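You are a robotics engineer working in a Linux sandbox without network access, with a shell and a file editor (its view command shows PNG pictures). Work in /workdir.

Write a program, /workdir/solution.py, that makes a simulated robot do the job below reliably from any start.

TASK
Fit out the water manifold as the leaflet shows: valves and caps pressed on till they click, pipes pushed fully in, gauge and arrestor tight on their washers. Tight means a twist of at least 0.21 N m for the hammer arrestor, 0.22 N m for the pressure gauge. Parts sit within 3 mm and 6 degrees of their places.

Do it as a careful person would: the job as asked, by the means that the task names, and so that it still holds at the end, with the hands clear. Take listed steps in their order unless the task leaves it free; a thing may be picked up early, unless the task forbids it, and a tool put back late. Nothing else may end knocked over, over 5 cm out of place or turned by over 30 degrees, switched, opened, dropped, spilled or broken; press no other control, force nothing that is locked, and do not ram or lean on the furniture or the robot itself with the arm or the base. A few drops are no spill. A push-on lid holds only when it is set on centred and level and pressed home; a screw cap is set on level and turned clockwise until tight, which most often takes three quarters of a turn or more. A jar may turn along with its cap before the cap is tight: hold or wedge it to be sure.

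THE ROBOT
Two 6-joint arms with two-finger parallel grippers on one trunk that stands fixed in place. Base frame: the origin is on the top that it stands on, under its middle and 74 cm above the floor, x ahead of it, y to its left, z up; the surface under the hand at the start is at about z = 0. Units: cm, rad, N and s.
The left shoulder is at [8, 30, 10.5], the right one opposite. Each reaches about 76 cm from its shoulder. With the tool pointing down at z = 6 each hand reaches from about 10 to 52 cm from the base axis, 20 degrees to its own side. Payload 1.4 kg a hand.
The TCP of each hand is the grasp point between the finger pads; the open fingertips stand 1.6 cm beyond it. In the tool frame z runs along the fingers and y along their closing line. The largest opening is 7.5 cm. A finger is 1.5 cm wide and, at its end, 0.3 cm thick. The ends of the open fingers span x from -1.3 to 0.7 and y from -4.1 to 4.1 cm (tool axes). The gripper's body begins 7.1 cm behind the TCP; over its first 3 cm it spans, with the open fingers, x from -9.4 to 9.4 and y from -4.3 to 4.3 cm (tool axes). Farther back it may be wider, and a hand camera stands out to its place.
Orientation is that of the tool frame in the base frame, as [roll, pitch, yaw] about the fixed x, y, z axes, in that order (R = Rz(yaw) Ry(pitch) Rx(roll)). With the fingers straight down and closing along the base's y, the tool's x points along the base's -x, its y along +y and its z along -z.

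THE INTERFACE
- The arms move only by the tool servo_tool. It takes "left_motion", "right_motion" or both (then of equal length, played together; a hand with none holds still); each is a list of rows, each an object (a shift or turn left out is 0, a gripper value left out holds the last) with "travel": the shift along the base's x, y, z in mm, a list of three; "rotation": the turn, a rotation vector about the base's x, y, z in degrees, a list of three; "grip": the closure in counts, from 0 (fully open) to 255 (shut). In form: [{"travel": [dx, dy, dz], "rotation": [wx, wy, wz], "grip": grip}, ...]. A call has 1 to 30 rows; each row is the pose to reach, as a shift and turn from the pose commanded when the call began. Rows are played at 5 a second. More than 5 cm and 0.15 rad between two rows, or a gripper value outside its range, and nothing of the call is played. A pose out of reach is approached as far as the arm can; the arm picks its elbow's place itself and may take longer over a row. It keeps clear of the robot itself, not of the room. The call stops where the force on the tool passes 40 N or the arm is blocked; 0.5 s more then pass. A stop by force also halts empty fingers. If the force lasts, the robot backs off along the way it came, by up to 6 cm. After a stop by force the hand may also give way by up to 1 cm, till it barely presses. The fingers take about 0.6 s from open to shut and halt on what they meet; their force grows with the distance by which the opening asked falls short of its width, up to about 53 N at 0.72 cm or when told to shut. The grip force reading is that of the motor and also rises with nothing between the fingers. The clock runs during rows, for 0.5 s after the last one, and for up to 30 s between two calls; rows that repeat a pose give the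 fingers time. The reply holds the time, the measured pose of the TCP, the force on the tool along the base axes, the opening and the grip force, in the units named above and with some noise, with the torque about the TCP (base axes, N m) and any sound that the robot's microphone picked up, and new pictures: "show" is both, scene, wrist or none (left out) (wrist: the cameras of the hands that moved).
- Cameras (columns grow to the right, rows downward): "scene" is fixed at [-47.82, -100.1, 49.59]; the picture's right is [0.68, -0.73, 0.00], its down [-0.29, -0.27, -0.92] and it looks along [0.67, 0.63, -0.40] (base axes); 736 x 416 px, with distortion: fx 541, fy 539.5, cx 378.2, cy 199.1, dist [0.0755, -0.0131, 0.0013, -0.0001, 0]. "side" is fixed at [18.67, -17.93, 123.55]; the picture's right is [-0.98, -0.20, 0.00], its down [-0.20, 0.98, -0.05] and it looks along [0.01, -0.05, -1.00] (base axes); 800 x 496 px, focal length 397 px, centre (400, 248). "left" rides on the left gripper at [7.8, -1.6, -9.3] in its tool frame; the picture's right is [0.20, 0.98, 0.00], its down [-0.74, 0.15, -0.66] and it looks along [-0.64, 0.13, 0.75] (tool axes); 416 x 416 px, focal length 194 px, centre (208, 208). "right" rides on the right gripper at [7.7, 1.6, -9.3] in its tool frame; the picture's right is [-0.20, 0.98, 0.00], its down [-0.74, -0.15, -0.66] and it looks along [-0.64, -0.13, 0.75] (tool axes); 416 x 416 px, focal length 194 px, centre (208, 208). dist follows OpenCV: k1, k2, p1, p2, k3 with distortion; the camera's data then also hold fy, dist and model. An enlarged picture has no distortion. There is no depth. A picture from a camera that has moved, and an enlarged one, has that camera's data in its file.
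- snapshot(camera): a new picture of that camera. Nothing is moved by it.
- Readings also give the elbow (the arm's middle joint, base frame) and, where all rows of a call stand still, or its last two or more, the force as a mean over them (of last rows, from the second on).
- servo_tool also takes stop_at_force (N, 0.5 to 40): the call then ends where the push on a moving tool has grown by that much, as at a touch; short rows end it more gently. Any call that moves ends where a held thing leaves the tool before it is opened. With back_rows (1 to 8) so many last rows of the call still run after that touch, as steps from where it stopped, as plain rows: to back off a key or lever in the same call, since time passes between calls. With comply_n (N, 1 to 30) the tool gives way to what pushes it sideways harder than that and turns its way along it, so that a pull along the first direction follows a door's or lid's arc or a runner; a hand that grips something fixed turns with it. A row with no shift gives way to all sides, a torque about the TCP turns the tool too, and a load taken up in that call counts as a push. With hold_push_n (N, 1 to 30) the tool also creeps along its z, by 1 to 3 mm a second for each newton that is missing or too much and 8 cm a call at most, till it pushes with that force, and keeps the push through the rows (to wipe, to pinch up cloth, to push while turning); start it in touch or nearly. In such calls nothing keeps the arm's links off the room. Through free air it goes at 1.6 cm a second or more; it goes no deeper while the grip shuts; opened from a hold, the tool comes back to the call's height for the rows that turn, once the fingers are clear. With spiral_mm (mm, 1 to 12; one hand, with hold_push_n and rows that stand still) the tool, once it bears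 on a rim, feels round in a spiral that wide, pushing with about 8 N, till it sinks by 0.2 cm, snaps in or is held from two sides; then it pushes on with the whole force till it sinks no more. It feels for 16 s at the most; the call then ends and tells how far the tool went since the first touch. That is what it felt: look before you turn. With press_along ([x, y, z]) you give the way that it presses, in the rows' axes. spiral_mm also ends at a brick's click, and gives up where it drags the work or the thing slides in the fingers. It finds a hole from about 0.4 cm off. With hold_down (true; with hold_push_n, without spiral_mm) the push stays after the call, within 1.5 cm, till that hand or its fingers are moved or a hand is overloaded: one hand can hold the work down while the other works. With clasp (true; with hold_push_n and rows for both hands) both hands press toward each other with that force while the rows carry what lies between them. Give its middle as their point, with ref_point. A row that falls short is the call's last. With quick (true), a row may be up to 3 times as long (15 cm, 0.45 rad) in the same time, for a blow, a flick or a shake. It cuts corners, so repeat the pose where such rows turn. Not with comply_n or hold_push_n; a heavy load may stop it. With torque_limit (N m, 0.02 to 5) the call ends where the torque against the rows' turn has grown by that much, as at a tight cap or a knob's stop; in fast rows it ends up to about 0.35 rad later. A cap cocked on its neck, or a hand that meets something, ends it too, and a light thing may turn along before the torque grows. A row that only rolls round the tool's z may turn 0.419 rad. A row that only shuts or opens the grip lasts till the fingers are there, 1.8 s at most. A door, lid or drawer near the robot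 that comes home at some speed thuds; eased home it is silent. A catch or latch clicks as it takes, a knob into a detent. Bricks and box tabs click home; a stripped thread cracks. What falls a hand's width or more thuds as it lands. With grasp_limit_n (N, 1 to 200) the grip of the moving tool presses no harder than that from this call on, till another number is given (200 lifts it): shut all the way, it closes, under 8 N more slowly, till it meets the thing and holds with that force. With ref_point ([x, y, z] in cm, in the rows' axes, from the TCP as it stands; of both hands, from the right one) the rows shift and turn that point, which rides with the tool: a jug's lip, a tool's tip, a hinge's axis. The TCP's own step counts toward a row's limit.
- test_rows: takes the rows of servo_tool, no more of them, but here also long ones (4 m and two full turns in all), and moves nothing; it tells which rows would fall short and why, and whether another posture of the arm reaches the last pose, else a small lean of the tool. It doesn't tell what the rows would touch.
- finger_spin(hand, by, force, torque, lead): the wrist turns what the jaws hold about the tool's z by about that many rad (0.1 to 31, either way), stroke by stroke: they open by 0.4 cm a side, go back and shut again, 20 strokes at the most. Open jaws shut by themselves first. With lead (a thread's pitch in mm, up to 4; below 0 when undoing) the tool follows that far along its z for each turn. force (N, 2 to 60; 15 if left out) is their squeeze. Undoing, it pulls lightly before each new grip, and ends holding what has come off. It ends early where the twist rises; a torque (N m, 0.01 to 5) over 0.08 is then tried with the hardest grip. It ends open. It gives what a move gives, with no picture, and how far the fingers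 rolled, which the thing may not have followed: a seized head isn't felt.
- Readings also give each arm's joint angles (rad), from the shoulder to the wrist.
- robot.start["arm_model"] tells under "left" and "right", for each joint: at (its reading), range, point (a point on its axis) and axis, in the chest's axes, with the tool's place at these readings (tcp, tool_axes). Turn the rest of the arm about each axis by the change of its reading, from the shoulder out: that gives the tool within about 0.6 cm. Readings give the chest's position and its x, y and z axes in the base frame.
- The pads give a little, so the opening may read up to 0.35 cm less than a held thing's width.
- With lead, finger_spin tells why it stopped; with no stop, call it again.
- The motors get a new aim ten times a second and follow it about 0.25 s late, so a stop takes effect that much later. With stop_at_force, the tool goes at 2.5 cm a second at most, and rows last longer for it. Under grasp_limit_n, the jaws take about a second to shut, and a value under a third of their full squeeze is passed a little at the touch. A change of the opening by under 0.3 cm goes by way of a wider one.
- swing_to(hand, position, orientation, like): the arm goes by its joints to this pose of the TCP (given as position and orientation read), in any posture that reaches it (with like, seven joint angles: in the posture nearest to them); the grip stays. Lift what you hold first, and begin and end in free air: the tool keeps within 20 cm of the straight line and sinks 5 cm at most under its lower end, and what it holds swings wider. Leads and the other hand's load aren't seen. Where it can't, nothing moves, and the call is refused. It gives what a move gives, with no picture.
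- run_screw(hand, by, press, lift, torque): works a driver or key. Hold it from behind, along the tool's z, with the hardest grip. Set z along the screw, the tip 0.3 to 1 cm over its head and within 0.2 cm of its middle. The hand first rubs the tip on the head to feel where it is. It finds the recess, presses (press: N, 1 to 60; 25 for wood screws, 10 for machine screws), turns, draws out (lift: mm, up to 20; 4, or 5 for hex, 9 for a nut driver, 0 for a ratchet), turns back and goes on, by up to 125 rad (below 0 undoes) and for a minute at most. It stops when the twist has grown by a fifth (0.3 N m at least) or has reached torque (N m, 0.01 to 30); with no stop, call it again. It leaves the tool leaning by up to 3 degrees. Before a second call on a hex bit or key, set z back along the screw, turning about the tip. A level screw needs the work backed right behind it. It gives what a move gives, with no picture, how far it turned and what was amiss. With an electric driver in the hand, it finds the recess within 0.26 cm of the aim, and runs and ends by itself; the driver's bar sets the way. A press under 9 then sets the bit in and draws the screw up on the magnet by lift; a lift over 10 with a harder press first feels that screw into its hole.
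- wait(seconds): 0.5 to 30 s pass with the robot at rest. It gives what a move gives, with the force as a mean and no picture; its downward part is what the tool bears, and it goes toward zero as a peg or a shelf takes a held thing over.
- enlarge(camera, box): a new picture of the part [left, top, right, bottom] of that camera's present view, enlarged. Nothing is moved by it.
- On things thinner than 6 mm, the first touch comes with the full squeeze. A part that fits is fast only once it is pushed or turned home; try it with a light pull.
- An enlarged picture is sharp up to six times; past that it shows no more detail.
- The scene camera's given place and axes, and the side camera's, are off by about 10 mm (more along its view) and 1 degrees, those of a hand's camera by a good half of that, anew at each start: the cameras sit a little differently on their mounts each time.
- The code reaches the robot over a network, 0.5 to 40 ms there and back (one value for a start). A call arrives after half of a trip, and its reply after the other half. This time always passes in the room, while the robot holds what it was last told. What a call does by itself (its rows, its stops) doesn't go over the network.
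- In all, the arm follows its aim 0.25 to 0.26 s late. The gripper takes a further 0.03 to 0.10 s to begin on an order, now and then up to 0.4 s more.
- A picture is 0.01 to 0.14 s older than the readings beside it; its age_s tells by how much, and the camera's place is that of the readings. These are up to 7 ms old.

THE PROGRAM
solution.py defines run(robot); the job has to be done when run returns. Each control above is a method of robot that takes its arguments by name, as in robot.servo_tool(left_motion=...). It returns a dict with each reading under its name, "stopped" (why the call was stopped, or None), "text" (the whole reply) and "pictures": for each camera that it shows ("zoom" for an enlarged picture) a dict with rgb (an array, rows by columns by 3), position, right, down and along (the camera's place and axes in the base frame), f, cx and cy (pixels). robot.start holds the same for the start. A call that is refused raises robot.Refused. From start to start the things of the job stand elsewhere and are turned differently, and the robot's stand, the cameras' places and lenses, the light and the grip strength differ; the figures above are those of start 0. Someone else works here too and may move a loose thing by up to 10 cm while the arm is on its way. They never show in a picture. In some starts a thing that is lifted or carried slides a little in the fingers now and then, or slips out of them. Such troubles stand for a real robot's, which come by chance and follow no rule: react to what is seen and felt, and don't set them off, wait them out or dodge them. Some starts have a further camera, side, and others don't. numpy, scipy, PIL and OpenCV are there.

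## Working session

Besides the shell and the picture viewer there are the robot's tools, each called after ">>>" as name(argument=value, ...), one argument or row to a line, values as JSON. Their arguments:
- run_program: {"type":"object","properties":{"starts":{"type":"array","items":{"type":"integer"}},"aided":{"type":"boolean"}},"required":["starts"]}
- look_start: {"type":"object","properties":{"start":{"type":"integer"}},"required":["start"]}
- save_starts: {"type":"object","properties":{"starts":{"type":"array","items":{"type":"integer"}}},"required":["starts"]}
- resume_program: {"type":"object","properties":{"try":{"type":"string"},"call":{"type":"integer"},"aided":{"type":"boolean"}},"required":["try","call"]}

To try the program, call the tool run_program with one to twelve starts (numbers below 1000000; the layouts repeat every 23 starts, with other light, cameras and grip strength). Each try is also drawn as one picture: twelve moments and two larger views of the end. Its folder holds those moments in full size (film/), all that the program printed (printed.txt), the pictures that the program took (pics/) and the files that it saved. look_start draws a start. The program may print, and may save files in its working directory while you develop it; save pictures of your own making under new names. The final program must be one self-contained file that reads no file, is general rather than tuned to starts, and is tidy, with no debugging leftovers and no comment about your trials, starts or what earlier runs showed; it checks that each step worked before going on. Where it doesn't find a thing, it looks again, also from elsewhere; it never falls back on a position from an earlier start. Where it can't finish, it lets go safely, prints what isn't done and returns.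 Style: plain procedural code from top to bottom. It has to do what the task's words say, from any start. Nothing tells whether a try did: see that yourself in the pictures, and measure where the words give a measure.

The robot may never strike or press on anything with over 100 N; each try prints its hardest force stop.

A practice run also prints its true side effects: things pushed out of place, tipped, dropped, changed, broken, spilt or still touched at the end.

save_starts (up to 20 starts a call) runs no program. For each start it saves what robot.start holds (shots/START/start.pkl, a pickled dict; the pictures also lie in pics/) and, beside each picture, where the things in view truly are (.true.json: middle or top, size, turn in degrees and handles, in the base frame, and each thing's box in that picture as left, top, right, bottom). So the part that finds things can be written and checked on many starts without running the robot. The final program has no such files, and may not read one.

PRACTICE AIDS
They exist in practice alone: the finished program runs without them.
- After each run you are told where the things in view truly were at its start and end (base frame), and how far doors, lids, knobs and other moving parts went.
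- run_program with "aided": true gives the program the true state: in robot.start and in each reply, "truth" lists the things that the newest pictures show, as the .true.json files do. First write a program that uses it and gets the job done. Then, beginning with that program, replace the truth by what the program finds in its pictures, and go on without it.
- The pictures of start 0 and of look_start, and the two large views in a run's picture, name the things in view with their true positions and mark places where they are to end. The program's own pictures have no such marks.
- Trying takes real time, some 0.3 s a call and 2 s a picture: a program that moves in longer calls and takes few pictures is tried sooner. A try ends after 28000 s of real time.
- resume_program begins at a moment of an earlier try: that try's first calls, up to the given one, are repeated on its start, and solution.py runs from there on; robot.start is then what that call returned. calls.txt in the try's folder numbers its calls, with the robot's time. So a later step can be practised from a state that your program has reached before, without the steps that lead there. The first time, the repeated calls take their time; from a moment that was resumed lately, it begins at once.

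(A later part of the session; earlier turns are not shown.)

```bash
cd /workdir; cat src/40_*.py src/50_*.py
```

```text
# ---------------------------------------------------------------- the arms' geometry

LINKS = ((at(z=10.5), Z), (at(x=2), Y), (at(z=26.4), Y), (at(x=-6, z=24.5), Y), (at(z=7.4), X), (SAME, Z))
FLANGE_TO_TOOL = at(4.4, 0, 16.63)
LOWEST = np.array([-2.56, -1.515, 0.32, -1.515, -1.515, -2.04])
HIGHEST = np.array([2.56, 2.04, 3.03, 1.515, 1.515, 2.04])
WEIGHTS = ((1, 13.7, (0, 0, 13.2)), (2, 9.8, (-3, 0, 12.25)), (3, 4.4, (5, 0, 5)), (4, 3.9, (0, 0, 0)),
           (5, 5.9, (0.3, 0, 7)))
STIFFNESS = np.array([95, 95, 95, 10, 10, 10.0])
SAG = np.radians([0, 0.07, 0.12, 0.37, 0.6, 0])
PLAY = np.radians([0.14, 0.05, 0.02, 0.03, 0.03, 0.04])
# What an arm's calibration holds: its stand, the joints' offsets, sag and play, and the camera's seat.
TRIM_SPREAD = np.r_[0.01, 0.01, 0.1, 3, 3, 1, np.radians([0.01, 1.5, 1.5, 4, 4, 4]), SAG / 2 + 1e-6, PLAY / 2,
                    0.01, 0.01, 0.01, 0.1, 0.1, 0.1]


def chain(joints):
    """The frames of the six links and of the tool, on the arm's own foot."""
    frames = [SAME]
    for k, (link, axis) in enumerate(LINKS):
        frames.append(frames[-1] @ link @ turn(axis, joints[..., k]))
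    return frames[1:] + [frames[-1] @ FLANGE_TO_TOOL]


def solve(tool):
    """The joint angles for tool poses given on the arm's own foot; NaN where out of reach."""
    wrist = (tool @ inv(FLANGE_TO_TOOL))[..., :3, 3]
    swing = np.arctan2(wrist[..., Y], wrist[..., X])
    hand = turn(Z, -swing) @ tool
    pitch = np.arctan2(hand[..., 0, 2], hand[..., 2, 2]) % (2 * np.pi)
    out = np.hypot(wrist[..., X], wrist[..., Y]) - 2 - 7.4 * np.sin(pitch)
    high = wrist[..., Z] - 10.5 - 7.4 * np.cos(pitch)
    upper, fore = 26.4, np.hypot(24.5, 6)
    cosine = (out ** 2 + high ** 2 - upper ** 2 - fore ** 2) / (2 * upper * fore)
    bend = np.arccos(np.where(abs(cosine) < 1.01, cosine.clip(-1, 1), np.nan))
    shoulder = np.arctan2(out, high) - np.arctan2(fore * np.sin(bend), upper + fore * cosine)
    elbow = bend + np.arctan2(6, 24.5)
    return np.stack([swing, shoulder, elbow, pitch - shoulder - elbow, -np.arcsin(hand[..., 1, 2].clip(-1, 1)),
                     np.arctan2(hand[..., 1, 0], hand[..., 1, 1])], axis=-1)


def leeway(joints):
    """How far the joints are from their nearest limit; negative where they cannot be taken."""
    return np.nan_to_num(np.minimum(joints - LOWEST, HIGHEST - joints).min(-1), nan=-1.0)


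def torques(frames, point, force):
    """The joint torques (N m) that a force at a point on the arm amounts to."""
    return np.stack([(np.cross(point - frame[..., :3, 3], force) * frame[..., :3, axis]).sum(-1) / 100
                     for frame, (_, axis) in zip(frames, LINKS)], axis=-1)


def own_weight(joints):
    frames = chain(joints)
    return sum(torques(frames, (frames[link] @ at(*middle))[..., :3, 3], -weight * UP) * (np.arange(6) <= link)
               for link, weight, middle in WEIGHTS)


def joint_error(trim, load, way=0.0):
    """By how much the true joint angles exceed their readings."""
    slack = np.radians(0.15) * np.tanh(load / 0.05) * (np.arange(6) == 4)
    return trim[6:12] + (SAG + trim[12:18]) * load + slack - (PLAY + trim[18:24]) * way


def true_tool(arm, trim, joints, load, way):
    tool = chain(joints + joint_error(trim, load, way))[-1]
    return nudge(arm["stand"], trim[:6]) @ tool @ nudge(SAME, trim[24:])


def footing(arm):
    """Where the arm's foot stands in the world."""
    return nudge(arm["stand"], arm["trim"][:6])


def tool_at(arm, joints, way=0.0):
    """The tool's true pose in the world at these joint readings."""
    return true_tool(arm, arm["trim"], joints, own_weight(joints), way)


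def tool_now(arm):
    return tool_at(arm, arm["joints"], arm["way"])


def joints_for(arm, tool):
    """The joint readings at which the tool truly has this pose in the world."""
    trim = arm["trim"]
    joints = solve(inv(footing(arm)) @ tool @ inv(nudge(SAME, trim[24:])))
    return joints - joint_error(trim, own_weight(joints - trim[6:12]))


def calibrate(arm):
    """Fit the arm's trim to all the places where its camera has seen the manifold."""
    joints, way, tools, pivots, roots = (np.array(column) for column in zip(*arm["fixes"]))
    load = own_weight(joints)
    spots = inv(tools) @ np.array([at(*pivot) for pivot in pivots])

    def misfit(trim):
        return np.einsum("nij,nj->ni", roots, gap(tools @ spots, true_tool(arm, trim, joints, load, way) @ spots))

    trim = arm["trim"]
    for softness in (30, 6, 3):
        now = misfit(trim)
        weight = np.repeat(1 / (1 + (now ** 2).sum(1) / softness ** 2), 6) ** 0.5
        rates = np.array([(misfit(trim + 1e-5 * e) - now).ravel() / 1e-5 for e in np.eye(len(trim))])
        trim = trim - np.linalg.solve(rates * weight @ rates.T + np.diag(TRIM_SPREAD ** -2),
                                      rates * weight @ now.ravel() + trim / TRIM_SPREAD ** 2)
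    arm["trim"] = trim
    log("calibrate", arm["name"], len(joints), np.sort(norm(misfit(trim), axis=1))[[0, len(joints) // 2, -1]])  #D


# ---------------------------------------------------------------- moving an arm

def new_arm(robot, name):
    side = 1 if name == "left" else -1
    arm = {"robot": robot, "name": name, "side": side, "foot": at(6, 30 * side), "stand": at(6, 30 * side),
           "trim": np.zeros(len(TRIM_SPREAD)), "fixes": [], "way": np.zeros(6), "load": None, "heard": "",
           "table": None, "grasps": {}, "lag": np.repeat([0.005, 0.009], [2, 4]), "doubt": doubts(0.003, 0.004)}
    take_reading(arm, robot.start)
    arm["aim"] = arm["joints"]
    picture = robot.start["pictures"][name]
    camera = at(*picture["position"])
    camera[:3, :3] = Rotation.from_matrix(np.c_[picture["right"], picture["down"], picture["along"]]).as_matrix()
    arm["camera"] = inv(arm["foot"] @ chain(arm["joints"])[-1]) @ camera
    arm["lens"] = {"f": picture["f"], "centre": np.array([picture["cx"], picture["cy"]]), "size": len(picture["rgb"])}
    return arm


def take_reading(arm, reply):
    name = arm["name"]
    tool = at(*reply[name + "_position"])
    tool[:3, :3] = Rotation.from_euler("xyz", reply[name + "_orientation"]).as_matrix()
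    arm["joints"] = solve(inv(arm["foot"]) @ tool)
    arm["width"] = reply[name + "_width"]
    arm["force"] = np.array(reply.get(name + "_mean force", reply[name + "_wrist_force"]))
    arm["twist"] = reply[name + "_ft_torque"][Z]
    arm["heard"] += reply.get("text", "").lower()
    arm["reply"] = reply  #D


def in_reach(arm, path):
    """Ask the robot whether it would take these postures; it keeps a margin of its own from its body."""
    hub = np.r_[path[0][0], tucked(arm, 0)[1:5], path[0][5]]
    way_in = [*np.linspace(arm["aim"], hub, 6)[1:], *np.linspace(hub, path[0], 5)[1:-1]]
    try:
        text = arm["robot"].test_rows(**rows_for(arm, [*way_in, *path]))["text"]
    except arm["robot"].Refused:
        return False
    short = re.search(r"fall short: row (\d+, )*(\d+)", text)
    return not short or int(short[2]) <= len(way_in) or "other arm" in text


def row_count(path):
    """How many rows each step of a joint path needs at full speed."""
    tools = chain(np.asarray(path))[-1]
    steps = gap(tools[:-1], tools[1:])
    return np.maximum.reduce([norm(steps[:, :3], axis=1) / 0.14, norm(steps[:, 3:], axis=1) / 4.6,
                              abs(np.diff(path, axis=0)).max(1) / 0.25])


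def rows_for(arm, path):
    """The rows that take the tool from its commanded pose along a joint path."""
    tools = chain(np.array([arm["aim"], *path]))[-1]
    return {arm["name"] + "_motion": [{"rotation": np.degrees(step[:3]).tolist(), "travel": (10 * step[3:]).tolist()}
                                      for step in gap(tools[0], tools[1:])]}


def play(arm, path, **options):
    """Command one row for each set of joint angles. Tells whether all of them were played."""
    path = np.array([arm["aim"], *np.clip(path, LOWEST - 0.015, HIGHEST + 0.015)])
    path = [row for a, b, count in zip(path, path[1:], row_count(path))
            for row in np.linspace(a, b, int(count * 0.97) + 2)[1:]]
    for first in range(0, len(path), 30):
        try:
            reply = arm["robot"].servo_tool(**rows_for(arm, path[first:first + 30]), **options)
        except arm["robot"].Refused:
            log("ERROR refused")  #D
            return False
        take_reading(arm, reply)
        if reply["stopped"] or "out of reach" in reply["text"]:
            arm["aim"] = arm["joints"]
            arm["doubt"] = doubts(0.05, 0.001)
            return False
        arm["aim"] = path[first:first + 30][-1]
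    return True


def trail(arm, joints):
    """How far friction keeps each joint behind its aim; the shoulder rubs the more, the more it bears."""
    return arm["lag"] * (1 + 0.18 * abs(own_weight(joints)) * (np.arange(6) == 1))


def doubts(aim, lag):
    """The covariance of the commanded pose and the six lags, from their spreads as angles."""
    return np.diag(np.repeat([aim, 30 * aim, lag, lag], 3) ** 2)


def learn_friction(arm, way):
    """Kalman step on the commanded pose and the joints' friction, from where they came to rest going that way."""
    def corrected(error):
        return solve(at(*error[3:6]) @ chain(aim)[-1] @ nudge(SAME, np.r_[error[:3], 0, 0, 0]))

    aim, doubt = arm["aim"], arm["doubt"]
    surprise = arm["joints"] + trail(arm, aim) * way - aim
    rates = np.vstack([[(corrected(1e-5 * e) - aim) / 1e-5 for e in np.eye(6)],
                       -np.diag(trail(arm, aim) / arm["lag"] * way)])
    scatter = rates.T @ doubt @ rates + np.diag(np.where(way == 0, 0.012, 0.003) ** 2)
    oddness = surprise @ inv(scatter) @ surprise / 20
    gain = doubt @ rates @ inv(scatter) / max(oddness, 1)
    if leeway(corrected(gain @ surprise)) > -1:
        arm["aim"] = corrected(gain @ surprise)
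        arm["lag"] = np.clip(arm["lag"] + (gain @ surprise)[6:], 0.001, 0.03)
        arm["doubt"] = doubt - gain @ rates.T @ doubt + doubts(0.0002 + 0.005 * np.clip(oddness - 1, 0, 2), 0.0004)


def follow(arm, route, speed=1.0, free=True, **options):
    """Go along a joint path, easing in and out and leading the joints' friction. Tells whether it got there.

    A move that ends free of any touch also teaches how much friction there is.
    """
    route = np.array([arm["joints"], *route])
    if np.isnan(route).any():
        return False
    fine = np.vstack([np.linspace(a, b, 8, endpoint=False) for a, b in zip(route, route[1:])] + [route[-1]])
    marks = np.r_[0, np.cumsum(row_count(fine) + 1e-6)]
    count = int(marks[-1] / speed) + 4
    pace = np.minimum(np.minimum(np.arange(1, count + 1) / 2, np.arange(count, 0, -1) / 3.5 - 0.15), 1)
    path = np.array([np.interp(np.cumsum(pace) / pace.sum() * marks[-1], marks, joint) for joint in fine.T]).T
    ways = [np.clip((arm["aim"] - arm["joints"]) / trail(arm, arm["joints"]), -1, 1)]
    for step in np.diff([route[0], *path], axis=0):
        ways.append(np.clip(ways[-1] + step / 0.002, -1, 1))
    last_stretch = path[-1] - [route[0], *path][-min(count + 1, 7)]
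    path = path + trail(arm, path) * ways[1:]
    if not play(arm, [*path, path[-1]], **options):
        return False
    way = np.sign(last_stretch) * (last_stretch * ways[-1] > 0.015)
    arm["way"] = np.where(way == 0, arm["way"], way)
    log("  follow", len(path), "miss", (1000 * (arm["joints"] - route[-1])).round(), "way", way, "lag", (1000 * arm["lag"]).round(), arm["force"], arm["twist"])  #D
    if free:
        learn_friction(arm, way)
    return True


def eased(arm, tool, most=0.5):
    """The joints for a pose, with the tool leant outward about its tip as far as the wrist needs."""
    outward = tool[:3, 3] - arm["stand"][:3, 3]
    hinge = at(*tool[:3, 3]) @ turn(Z, np.arctan2(outward[Y], outward[X]))
    choices = joints_for(arm, hinge @ turn(Y, -np.arange(0, most, 0.01)) @ inv(hinge) @ tool)
    return choices[np.argmax(leeway(choices).clip(max=0.02).round(2))]


def line(arm, start, end):
    """The joint path that takes the tool straight from one pose toward another, as far as it can."""
    step = gap(start, end)
    shares = np.linspace(0, 1, int(norm(step[3:]) / 1.5 + 10 * norm(step[:3])) + 2)[1:]
    path = np.array([eased(arm, nudge(start, share * step)) for share in shares])
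    return path[np.cumprod(leeway(path) > -0.05) > 0].clip(LOWEST, HIGHEST)


def slide(arm, tool, speed=0.4, free=True):
    path = line(arm, tool_now(arm), tool)
    return len(path) > 0 and follow(arm, path, speed, free)


def set_jaws(arm, width, force=200):
    """Open the jaws to a width, or shut them (width 0) with at most that force."""
    rows = [{"grip": int(np.clip(round(255 * (1 - width / 7.5)), 0, 255))}] * 3
    take_reading(arm, arm["robot"].servo_tool(**{arm["name"] + "_motion": rows}, grasp_limit_n=force))


def regain(arm):
    """Where a call was cut short, the pose that the motors aim at is unsure; a free move up shows it."""
    if arm["doubt"][0, 0] > 0.02 ** 2:
        slide(arm, at(z=3) @ tool_now(arm))


def run_up(arm, start, end, spot):
    """A posture near the start from which every joint has to move to the end, so that none sticks."""
    goal = joints_for(arm, end)
    step = np.nan_to_num(eased(arm, start) - goal)
    choices = goal + np.where(abs(step) > 0.03, step, list(itertools.product((-0.028, 0.028), repeat=6)))
    return choices[np.argmin(norm((tool_at(arm, choices) - start) @ np.r_[spot, 1], axis=1))]


def press(arm, tool, point, force):
    """Aim the soft joints so far beyond a near pose that the tool, held there, pushes on a point with a force."""
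    joints = eased(arm, tool)
    if leeway(joints) < -0.05:
        return False
    own = inv(footing(arm))
    strain = torques(chain(joints + arm["trim"][6:12]), apply(own, point), own[:3, :3] @ force) / STIFFNESS
    onward = np.nan_to_num(joints_for(arm, at(*unit(force)) @ tool) - joints)
    aim = joints + strain + trail(arm, joints) * np.clip(onward / 0.01, -1, 1)
    return play(arm, [*np.linspace(arm["aim"], aim, 5)[1:], aim])


def relax(arm):
    """Take the strain off the joints."""
    play(arm, [*np.linspace(arm["aim"], arm["joints"], 4)[1:], arm["joints"]])


# ---------------------------------------------------------------- looking through a hand's camera

MANIFOLD = {"kind": "manifold", "pose": SAME}


def photograph(arm, point=None, span=0.0):
    """A view from the hand's camera; given a point, enlarged to show that span around it."""
    tool, lens = tool_now(arm), arm["lens"]
    eye = tool @ arm["camera"]
    if point is None:
        picture = arm["robot"].snapshot(camera=arm["name"])["pictures"][arm["name"]]
    else:
        local = apply(inv(eye), point)
        half = int(np.clip(span / 2 * lens["f"] / max(local[Z], 1), 36, lens["size"] / 2))
        left, top = np.clip(pixels(lens, local) - half, 0, lens["size"] - 2 * half).astype(int).tolist()
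        box = [left, top, left + 2 * half, top + 2 * half]
        picture = arm["robot"].enlarge(camera=arm["name"], box=box)["pictures"]["zoom"]
    view = {"rgb": np.asarray(picture["rgb"]), "f": picture["f"], "eye": eye, "camera": arm["camera"],
            "centre": np.array([picture["cx"], picture["cy"]]) - 0.5,
            "joints": arm["joints"], "way": arm["way"], "width": arm["width"], "table": arm["table"]}
    keep(view, arm, picture)  #D
    return view


def tool_in(view):
    return view["eye"] @ inv(view["camera"])


def hand_in(view):
    """The pieces of the hand that hide things from its own camera."""
    tool, half = tool_in(view), view["width"] / 2
    return [{"kind": "finger+", "pose": tool @ at(y=half)}, {"kind": "finger-", "pose": tool @ at(y=-half)},
            {"kind": "palm", "pose": tool}]


def find_fingers(arm):
    """Measure where the camera sits on the hand from the outlines of the fingers."""
    sights = []
    for width in (1.5, 4.0, 7.0):
        set_jaws(arm, width)
        view = dict(photograph(arm, tool_now(arm)[:3, 3], 16), eye=arm["camera"])
        one, other, _ = hand_in(view)
        sights += [(view, one["kind"], one["pose"], [other]), (view, other["kind"], other["pose"], [one])]
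    fits = [fit(sights, at(x, y), [0.015] * 3 + [0.5] * 3, (16, 10, 6, 4), most=100)
            for x, y in itertools.product((-0.6, 0, 0.6), repeat=2)]
    rough = best_of(fits)[0]
    hand, score, _ = fit(sights, at(*rough[:3, 3]), [0.015] * 3 + [0.5] * 3, (8, 5, 3, 3))
    log("fingers", score, gap(SAME, hand))  #D
    arm["camera"] = inv(hand) @ arm["camera"]
    return score > 0.4


def take_fix(arm, view, parts, free=True):
    """Correct the view's place by the manifold that it shows and, if the arm is free, its calibration too."""
    screens = hand_in(view) + parts
    points = outline(view, "manifold", SAME, screens, 400)[0]
    if len(points) < 120:
        return False
    pivot, sights = points.mean(0), [(view, "manifold", SAME, screens)]
    for part in parts:
        if part["fitted"] and part["kind"] == "valve" and norm(middle(part) - view["eye"][:3, 3]) < 22:
            sights.append((view, "valve", part["pose"], [MANIFOLD] + [each for each in screens if each is not part]))
    pose, score, information = fit(sights, SAME, np.repeat([0.008, 0.25], 3), (12, 8, 5, 3, 3), pivot, 700)
    log("  fix", view["id"], len(points), round(score, 2), gap(at(*pivot), pose @ at(*pivot)) * ([57.3] * 3 + [1] * 3))  #D
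    mark("fit%04dm" % view["id"], (view["eye"], "manifold", pose))  #D
    if score < 0.28:
        return False
    view["eye"] = inv(pose) @ view["eye"]
    if free:
        scatter = inv(information + 1e-3 * np.eye(6)) + np.diag(np.repeat([0.002, 0.05], 3) ** 2)
        arm["fixes"].append((view["joints"], view["way"], tool_in(view), pivot, np.linalg.cholesky(inv(scatter)).T))
        calibrate(arm)
    return True
```

```bash
cd /workdir; cat src/60_*.py src/65_*.py
```

```text
# ---------------------------------------------------------------- keeping clear of things

def beads(one, other, radius):
    """A row of balls (x, y, z, radius) between two points."""
    count = int(norm(np.subtract(other, one)) / max(radius, 0.5)) + 2
    return np.linspace((*one, radius), (*other, radius), count)


def moved(pose, balls):
    return np.c_[apply(pose, balls[:, :3]), balls[:, 3]]


def finger_balls():
    rows = []
    for z in (1.45, 1.0, 0.5, 0, -0.6, -1.3, -2.1, -3, -4, -5, -6.2):
        radius = np.interp(-z, (-1.45, 1.37, 5.2, 6.2), (0.15, 0.4, 1.25, 1.5))
        back = np.interp(-z, (-1.45, 1.37, 6.2), (-1.0, -3.2, -9.4))
        rows.append(beads((back + radius, radius, z), (0.75 - radius, radius, z), radius))
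    return np.vstack(rows)


FINGER_BALLS = finger_balls()
HAND_BALLS = np.vstack([beads((x, -3.2, -8.7), (x, 3.2, -8.7), 2.2) for x in (-7.8, -5.5, -3.2, -0.9)]
                       + [beads((-4.4, 0, -12), (-4.4, 0, -19), 3.8), beads((-2, 0, -14), (8, 0, -12), 1.8)])
LINK_BALLS = {1: beads((0, 0, 15), (0, 0, 26.4), 4.6), 2: beads((-6, 0, 2), (-6, 0, 24.5), 4.8),
              3: np.vstack([beads((0, 0, 0), (-4.5, 0, 4.8), 4.2), beads((0, 0, 7.4), (-4.8, 0, 7.4), 4.1)])}


def hand_balls(arm, width):
    finger = FINGER_BALLS + (0, width / 2, 0, 0)
    return np.vstack([finger, finger * (1, -1, 1, 1), HAND_BALLS, (8.5, -1.6 * arm["side"], -10.4, 2.3)])


def arm_balls(arm, path, width, load=None):
    """The balls that the arm, its hand and its load fill along a joint path."""
    hand = hand_balls(arm, width)
    if load:
        points = apply(load["held"], SHAPES[load["kind"]]["edges"][:60, :3])
        hand = np.vstack([hand, np.c_[points, np.full(len(points), 0.05)]])
    path = np.atleast_2d(path)
    frames, stand = chain(path + arm["trim"][6:12]), footing(arm)
    return np.vstack([moved(tool, hand) for tool in tool_at(arm, path)]
                     + [moved(stand @ frame, balls) for link, balls in LINK_BALLS.items() for frame in frames[link]])


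def clearance(balls, things, enough=2.0):
    """The least distance from the balls to the things, if that is under enough."""
    least = enough
    for thing in things:
        model = SHAPES[thing["kind"]]
        local = moved(inv(thing["pose"]), balls)
        outside = np.maximum(model["low"] - local[:, :3], local[:, :3] - model["high"]).max(1)
        local = local[outside - local[:, 3] < least]
        for piece in model["pieces"] if len(local) else ():
            beyond = abs(apply(inv(piece["frame"]), local[:, :3])) - piece["half"]
            flat = beyond[:, :2] + piece["corner"]
            both = np.c_[norm(flat.clip(0), axis=1) + flat.max(1).clip(max=0) - piece["corner"], beyond[:, Z]]
            least = min(least, (norm(both.clip(0), axis=1) + both.max(1).clip(max=0) - local[:, 3]).min())
    return least


def headroom(balls):
    return (balls[:, Z] - balls[:, 3]).min()


def body(job, arm):
    """The robot's own pieces that an arm can meet while the other arm is parked."""
    base = np.mean([(footing(each) @ inv(each["foot"]))[:3, 3] for each in job["arms"]], axis=0)
    pieces = [("mast", at(*base - footing(arm)[:3, 3]) @ footing(arm))] + [("foot", footing(each)) for each in job["arms"]]
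    for other in job["arms"]:
        if other is not arm:
            frames = footing(other) @ chain(parked(other))
            pieces += [("parked upper arm", frames[1]), ("parked forearm", frames[2]), ("parked hand", frames[-1])]
    return [{"kind": kind, "pose": pose} for kind, pose in pieces]


def around(job, arm, *but):
    """All that an arm can meet, except its own load and the things named."""
    left_out = [id(thing) for thing in (*but, arm["load"])]
    return [thing for thing in job["fixtures"] + job["parts"] if id(thing) not in left_out] + body(job, arm)


def permitted(job, arm, path):
    """Whether the robot would take these postures, which it is asked where they come near its body."""
    room = min(clearance(arm_balls(arm, path, 7.5), body(job, arm), 4), elbow_room(arm, path) + 2)
    return room >= 4 or in_reach(arm, path)


def free_room(job, arm, path, floor=0.0):
    balls = arm_balls(arm, path, arm["width"], arm["load"])
    return min(clearance(balls, around(job, arm)), headroom(balls) - floor, elbow_room(arm, path) + 1.5)


def find_route(job, arm, goal):
    """A joint path to the goal that passes well over everything, or None."""
    start = arm["joints"]
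    ends = [min(free_room(job, arm, end), 2.0) - 0.15 for end in (start, goal)]

    def clear(one, other, room, floor=0.0):
        count = int(2.5 * row_count([one, (one + other) / 2, other]).sum()) + 3
        return (leeway(other) > -0.05 and free_room(job, arm, np.linspace(one, other, count), floor) >= room
                and permitted(job, arm, np.linspace(one, other, min(count, 20))[1:]))

    def perches(end, room):
        raised = [eased(arm, at(z=rise) @ tool_at(arm, end), 1.4) for rise in (3, 6, 10, 15, 23)]
        folded = [np.r_[end[0], -0.5, 1.6, 1.0, 0.0, end[5]], np.r_[end[0], 0.0, 1.2, 0.8, 0.0, end[5]]]
        return [end] + [perch for perch in raised + folded if leeway(perch) > 0 and clear(end, perch, room)]

    routes = [[one, other] for one, other in itertools.product(perches(start, ends[0]), perches(goal, ends[1]))]
    routes.sort(key=lambda route: row_count([start, *route, goal]).sum())
    far = norm(gap(tool_at(arm, start), tool_at(arm, goal))[3:5]) > 5
    for room, floor in ((1.85, 8.0 * far), (min(ends), 0.0)):
        for one, other in routes:
            if clear(one, other, room, floor):
                return [one, other, goal]
    return None


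def travel(job, arm, goal):
    """Take an arm to a posture, once the other arm is parked. Tells whether it got there."""
    out = [other for other in job["arms"] if other is not arm and abs(other["joints"] - parked(other)).max() > 0.2]
    return all(go(job, other, parked(other)) for other in out) and go(job, arm, goal)


def viewpoints(job, arm, point, distance, slant=0.2, heading=None):
    """Free postures from which the camera sees a point past the fingers, the handiest first."""
    bearing, lean, roll, far = (grid.ravel() for grid in np.meshgrid(
        np.arange(24) * np.pi / 12, np.arange(0.1, 1.2, 0.17), np.arange(16) * np.pi / 8, (1.0, 1.35)))
    eyes = at(*point) @ turn(Z, bearing) @ turn(Y, np.pi - lean) @ turn(Z, roll)
    eyes[:, :3, 3] -= eyes[:, :3, Z] * distance * far[:, None]
    joints = joints_for(arm, eyes @ turn(X, -0.45) @ inv(arm["camera"]))
    cost = 4 * abs(lean - slant) + 3 * far + 0.5 * norm(joints - arm["joints"], axis=1)
    if heading is not None:
        cost -= 2 * np.cos(bearing - heading)
    usable = np.flatnonzero(leeway(joints) > 0.04)
    return (joints[k] for k in usable[np.argsort(cost[usable])][:150] if free_room(job, arm, joints[k]) >= 2)


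def face(job, arm, point, distance, slant=0.2, heading=None):
    """Bring the camera to bear on a point."""
    choices = itertools.islice(viewpoints(job, arm, point, distance, slant, heading), 5)
    return any(travel(job, arm, joints) for joints in choices)


def elbow_room(arm, path):
    """The least distance of the hand from its own upper arm along a joint path."""
    frames = chain(np.atleast_2d(path))
    balls = np.vstack([moved(pose, hand_balls(arm, 7.5)) for pose in inv(frames[1]) @ frames[-1]])
    return clearance(balls, [{"kind": "upper arm", "pose": SAME}])


def tucked(arm, swing):
    """The drawn-in posture, swung toward the robot's middle; the camera sees the table close by."""
    return np.array([-arm["side"] * swing, -0.3, 1.87, 1.48, 0.0, 0.0])


def craned(arm, swing):
    """The raised posture, from which the camera sees the table farther out."""
    return np.array([-arm["side"] * swing, 0.05, 1.26, 1.48, 0.0, 0.0])


def parked(arm):
    return tucked(arm, -1.2)


def go(job, arm, goal):
    """Take an arm to a posture round all that is in the way. Tells whether it got there."""
    for _ in range(2):
        regain(arm)
        route = find_route(job, arm, goal) if leeway(goal) > -0.02 and permitted(job, arm, [goal]) else None
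        log(" travel", arm["name"], goal, route and row_count([arm["joints"], *route]))  #D
        if route is None:
            break
        if follow(arm, route, 0.8 if arm["load"] else 1.0):
            return True
        if arm["load"] and not holding(arm):
            break
    log("ERROR travel")  #D
    regain(arm)
    return False


# ---------------------------------------------------------------- choosing grasps

FLIP = np.array([SAME, turn(Y, np.pi)])
ROUND = all_round(Z, 24)
# The turns that leave a part looking the same.
ALIKE = {"washer": (FLIP[:, None] @ at(z=-0.25) @ ROUND).reshape(-1, 4, 4) + (at(z=0.25) - SAME),
         "pipe": (FLIP[:, None] @ ROUND).reshape(-1, 4, 4), "arrestor": ROUND, "gauge": ROUND, "cap": ROUND,
         "valve": SAME[None], "handle": all_round(Z, 2)}
# Where a part can be pinched: a frame whose y is the closing line, the width there, how far beyond
# the TCP that frame lies, and what it costs to fit the part when held so.
PINCHES = {
    "washer": [(at(z=0.25), 3.2, 1.0, 0), (at(z=0.25), 3.2, 1.42, 3)],
    "arrestor": [(at(z=3.9), 2.77, 0.0, 0), (at(z=4.4), 2.77, 0.5, 1), (at(z=7), 2.77, 0.3, 4)],
    "gauge": [(at(z=3.27), 5.16, 0.2, 0), (at(z=3.27), 5.16, 0.7, 1)],
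    "cap": [(at(z=1.7), 2.52, 0.3, 0), (at(z=1.5), 2.52, 0.6, 1), (at(z=2.3), 2.52, 0.9, 8)],
    "valve": [(at(z=z) @ turn(Z, yaw * QUARTER), 2.8, depth, cost)
              for z, yaws, depth, cost in ((3.6, (1, 3), 0.2, 0), (4.4, (1, 3), 0.4, 2), (1.4, (0, 2), 0.4, 9))
              for yaw in yaws] + [(at(z=6.65) @ yaw, 0.8, 0.95, np.inf) for yaw in all_round(Z, 8)]
             + [(OUTLET @ at(z=2.75) @ roll, 2.4, 0.6, np.inf) for roll in ROUND],
    "pipe": [(at(z=z), 1.6, 0.95, cost) for z, cost in ((2.2, 0), (1, 1), (0, 2), (3.5, 3))],
    "handle": [(at(z=1.05), 1.6, 0.8, 0), (at(z=1.05) @ turn(Z, QUARTER), 4.0, 0.8, 3),
               (at(1.2, 0, 1.05), 1.6, 0.9, np.inf)],
}
# The turns in which a part can be set down on the table on its way.
RESTS = {"washer": [SAME], "arrestor": [SAME], "gauge": [SAME], "cap": [SAME, turn(Y, QUARTER)],
         "valve": [SAME, turn(Y, QUARTER), turn(Y, -QUARTER)], "pipe": [turn(Y, QUARTER)],
         "handle": [SAME, turn(X, QUARTER)]}
HAND_CORNERS = np.array([(0.5, 0, 1.55, 1), (-0.5, 0, 1.55, 1), (-10, 0, -6, 1), (10.5, 0, -9, 1)]).T
SPARE = 1.8


def resting(kind, pose, level=0.0):
    """The pose raised or lowered till the part's lowest point is at that level."""
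    return at(z=level - apply(pose, SHAPES[kind]["points"])[:, Z].min()) @ pose


def grasps(arm, kind):
    """The ways to hold a part, each with the tool's pose on it."""
    if kind in arm["grasps"]:
        return arm["grasps"][kind]
    found = arm["grasps"][kind] = []
    for (frame, width, depth, cost), lean in itertools.product(PINCHES[kind], np.radians(np.arange(-180, 180, 10))):
        pose = frame @ turn(Y, np.pi + lean) @ at(z=-depth)
        if clearance(moved(pose, hand_balls(arm, width + 0.4)), [{"kind": kind, "pose": SAME}]) > 0.1:
            slant = abs(lean) - 1.3 if kind == "pipe" else lean
            found.append({"arm": arm, "pose": pose, "width": width, "depth": depth,
                          "cost": cost + 10 * slant ** 2 if abs(slant) < 0.9 else np.inf})
    return found


def free_spots(job, part):
    """Bare places on the table that are handy for the one arm, for the other and for both.

    The strip in line with the manifold is left out: the racks there look just like the table.
    """
    across = np.r_[np.arange(-23, -14, 2.0), np.arange(2, 17, 2.0)]
    spots = np.array(list(itertools.product(across, np.arange(-45, 46, 3.0), [1.0], [0.0])))
    things = around(job, job["arms"][0], part)
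    room = np.array([clearance(spot[None], things, 9.0) for spot in spots])
    distances = np.array([norm(spots[:, :2] - arm["stand"][:2, 3], axis=1) for arm in job["arms"]])
    reach, cramped, chosen = abs(distances - 32), (room < 4.5) | (distances.min(0) < 20), []
    for awkward in (*reach, reach.max(0), reach.max(0)):
        taken = [norm(spots - spot, axis=1) < 8 for spot in chosen]
        best = np.argmax(room - (awkward / 7) ** 2 - 99 * np.any([cramped, *taken], axis=0))
        chosen.append(spots[best])
    return [at(*spot[:2]) for spot in chosen]


def way_out(tool):
    """The steepest way up that keeps both open fingers off what lies between them."""
    return unit(UP - tool[:3, Y] * tool[Z, Y])


def crowding(job, part, place, grasp, joints, slack=0.0):
    """What it costs that the open hand, coming down to this grasp, is close to things or cannot see past them."""
    arm, things = grasp["arm"], around(job, grasp["arm"], part)
    balls = arm_balls(arm, joints, grasp["width"] + SPARE)
    if headroom(balls) < -0.12 - 2 * slack or elbow_room(arm, joints) < -slack:
        return np.inf
    out = way_out(place @ grasp["pose"])
    balls = np.vstack([balls, moved(at(*2 * out), balls), moved(at(*5 * out), balls)])
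    rooms = np.array([clearance(balls, [thing], 1.0) for thing in things])
    above = eased(arm, at(*4.5 * out) @ tool_at(arm, joints[-1]))
    if rooms.min() < -0.1 - slack or leeway(above) < -0.02 or not permitted(job, arm, [above, *joints[::-1]]):
        return np.inf
    eye, points = (place @ grasp["pose"] @ arm["camera"])[:3, 3], apply(place, SHAPES[part["kind"]]["edges"][:40, :3])
    unseen = sum(hidden_by(thing, eye, points, 0.3).mean() for thing in things)
    skimming = headroom(balls[balls[:, 3] > 2]) < 1.8
    return 8 * ((1 - rooms) ** 2).sum() + 100 * (0.1 - rooms).clip(0).sum() + 12 * unseen ** 2 + 5 * skimming


def reachable(job, kind, places, fitting, ways):
    """The pairs of a place and a grasp that one arm can take: their numbers, the cost, the posture there and one on the way."""
    arm, poses = ways[0]["arm"], np.array([grasp["pose"] for grasp in ways])
    widths = np.array([grasp["width"] for grasp in ways])
    upward = np.einsum("pi,gij->pgj", places[:, Z], poses)
    slope = abs(upward[..., Y])
    steepest = np.where(fitting, 0.8, 0.1 if kind == "pipe" else 0.98)[:, None]
    lowest = (upward @ HAND_CORNERS).min(2) - (slope - 0.1).clip(0) * (widths + SPARE) / 2
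    place, way = np.nonzero((slope < steepest) & (upward[..., Z] < -0.2) & (lowest > -0.1))
    tools, fitting = places[place] @ poses[way], fitting[place]
    before = tools.copy()
    before[:, :3, 3] += np.where(fitting[:, None], (FITS[kind][1] + 0.7) * places[place, :3, Z], 2.5 * UP)
    joints, backed = joints_for(arm, tools), joints_for(arm, before)
    slack = np.minimum(leeway(joints), leeway(backed) + 0.03)
    cost = 30 * (0.25 - slack).clip(0) ** 2 + 4 * (1 + tools[:, Z, Z]) + 10 * slope[place, way]
    cost += 4 * (widths[way] < 1) + 0.1 * abs(joints[:, 5])
    if kind in THREADED:
        cost += fitting * 40 / (0.1 + np.bincount(way, fitting & (slack > 0.04))[way])
    for tool in job["setbacks"]:
        cost += 6 * np.exp(-((tools - tool) ** 2 @ [3, 3, 3, 0.05]).sum(1))
    return np.c_[place, way, cost, joints, backed][slack > 0.04]


def least_of(values, groups, count):
    least = np.full(count, np.inf)
    np.minimum.at(least, groups, values)
    return least


def plan(job, part, goal, stopovers=(), later=None):
    """The first move on the cheapest way to take a part to its goal, perhaps by way of the stopovers; or None.

    A stage is a pose of the part, and a hold is one grasp of it at one stage. Given the job as it will
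    stand later, the part has to wait for that at a stopover.
    """
    kind = part["kind"]
    stages = np.array([part["pose"], goal, *stopovers])
    places = (stages[:, None] @ ALIKE[kind]).reshape(-1, 4, 4)
    stage_of = np.repeat(np.arange(len(stages)), len(ALIKE[kind]))
    right_way = (stage_of != 1) | (places[:, :3, Z] @ goal[:3, Z] > 0)
    places, stage_of, ways, holds = places[right_way], stage_of[right_way], [], []
    for arm in job["arms"]:
        holds.append(reachable(job, kind, places, stage_of == 1, grasps(arm, kind)))
        holds[-1][:, 1] += len(ways)
        ways += grasps(arm, kind)
    holds = np.vstack(holds)
    place, way, cost = holds[:, 0].astype(int), holds[:, 1].astype(int), holds[:, 2]
    stage, fitting_cost, checked = stage_of[place], np.array([grasp["cost"] for grasp in ways])[way], set()
    for _ in range(1000):
        puts = [np.where(stage == 1, cost + fitting_cost, np.inf)]
        takes = [cost + least_of(puts[0], way, len(ways))[way]]
        for _ in range(3 if len(stopovers) else 0):
            puts.append(np.where(stage > 1, cost + 6 + least_of(takes[-1], stage, len(stages))[stage], np.inf))
            takes.append(cost + least_of(puts[-1], way, len(ways))[way])
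        totals = [np.min(take[stage == 0], initial=np.inf) for take in takes]
        if later:
            totals[0] = np.inf
        if min(totals) == np.inf:
            break
        steps, here = [], 0
        for level in range(np.argmin(totals), -1, -1):
            steps.append(np.argmin(np.where(stage == here, takes[level], np.inf)))
            steps.append(np.argmin(np.where(way == way[steps[-1]], puts[level], np.inf)))
            here = stage[steps[-1]]
        if checked.issuperset(steps):
            log("plan", kind, len(holds), len(checked), np.array(totals), ways[way[steps[0]]]["arm"]["name"], ways[way[steps[0]]]["width"], cost[steps], holds[steps[:2], 3:9].ravel())  #D
            return dict(ways[way[steps[0]]], part=part, start=places[place[steps[0]]], end=places[place[steps[1]]],
                        final=len(steps) == 2, total=min(totals))
        for k in set(steps) - checked:
            postures = holds[k, 3:].reshape(2, 6)[:1 + (stage[k] == 1)]
            cost[k] += crowding(later if later and stage[k] else job, part, places[place[k]], ways[way[k]], postures)
            checked.add(k)
    return None


def total(move):
    return move["total"] if move else np.inf


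def stopovers_for(job, part):
    """The poses in which a part can be set down on its way."""
    kind, things = part["kind"], around(job, job["arms"][0], part)
    places = [resting(kind, spot @ yaw @ rest) for spot in free_spots(job, part) for rest in RESTS[kind]
              for yaw in all_round(Z, 1 if len(ALIKE[kind]) > 2 and rest[Z, Z] > 0.9 else 8)]
    balls = np.c_[SHAPES[kind]["edges"][:60, :3], np.ones(60)]
    return [place for place in places if clearance(moved(place, balls), things) > 0]


def next_move(job, parts, goal):
    """Which of these parts to take, and how: straight to the goal or, if that is awkward, to a better place first."""
    moves = [None]
    for part in parts:
        part["pose"] = resting(part["kind"], part["pose"], max(heights(part).min(), 0))
        moves.append(plan(job, part, goal))
    if min(map(total, moves)) > 16:
        moves += [plan(job, part, goal, stopovers_for(job, part)) for part in parts]
    return min(moves, key=total)
```

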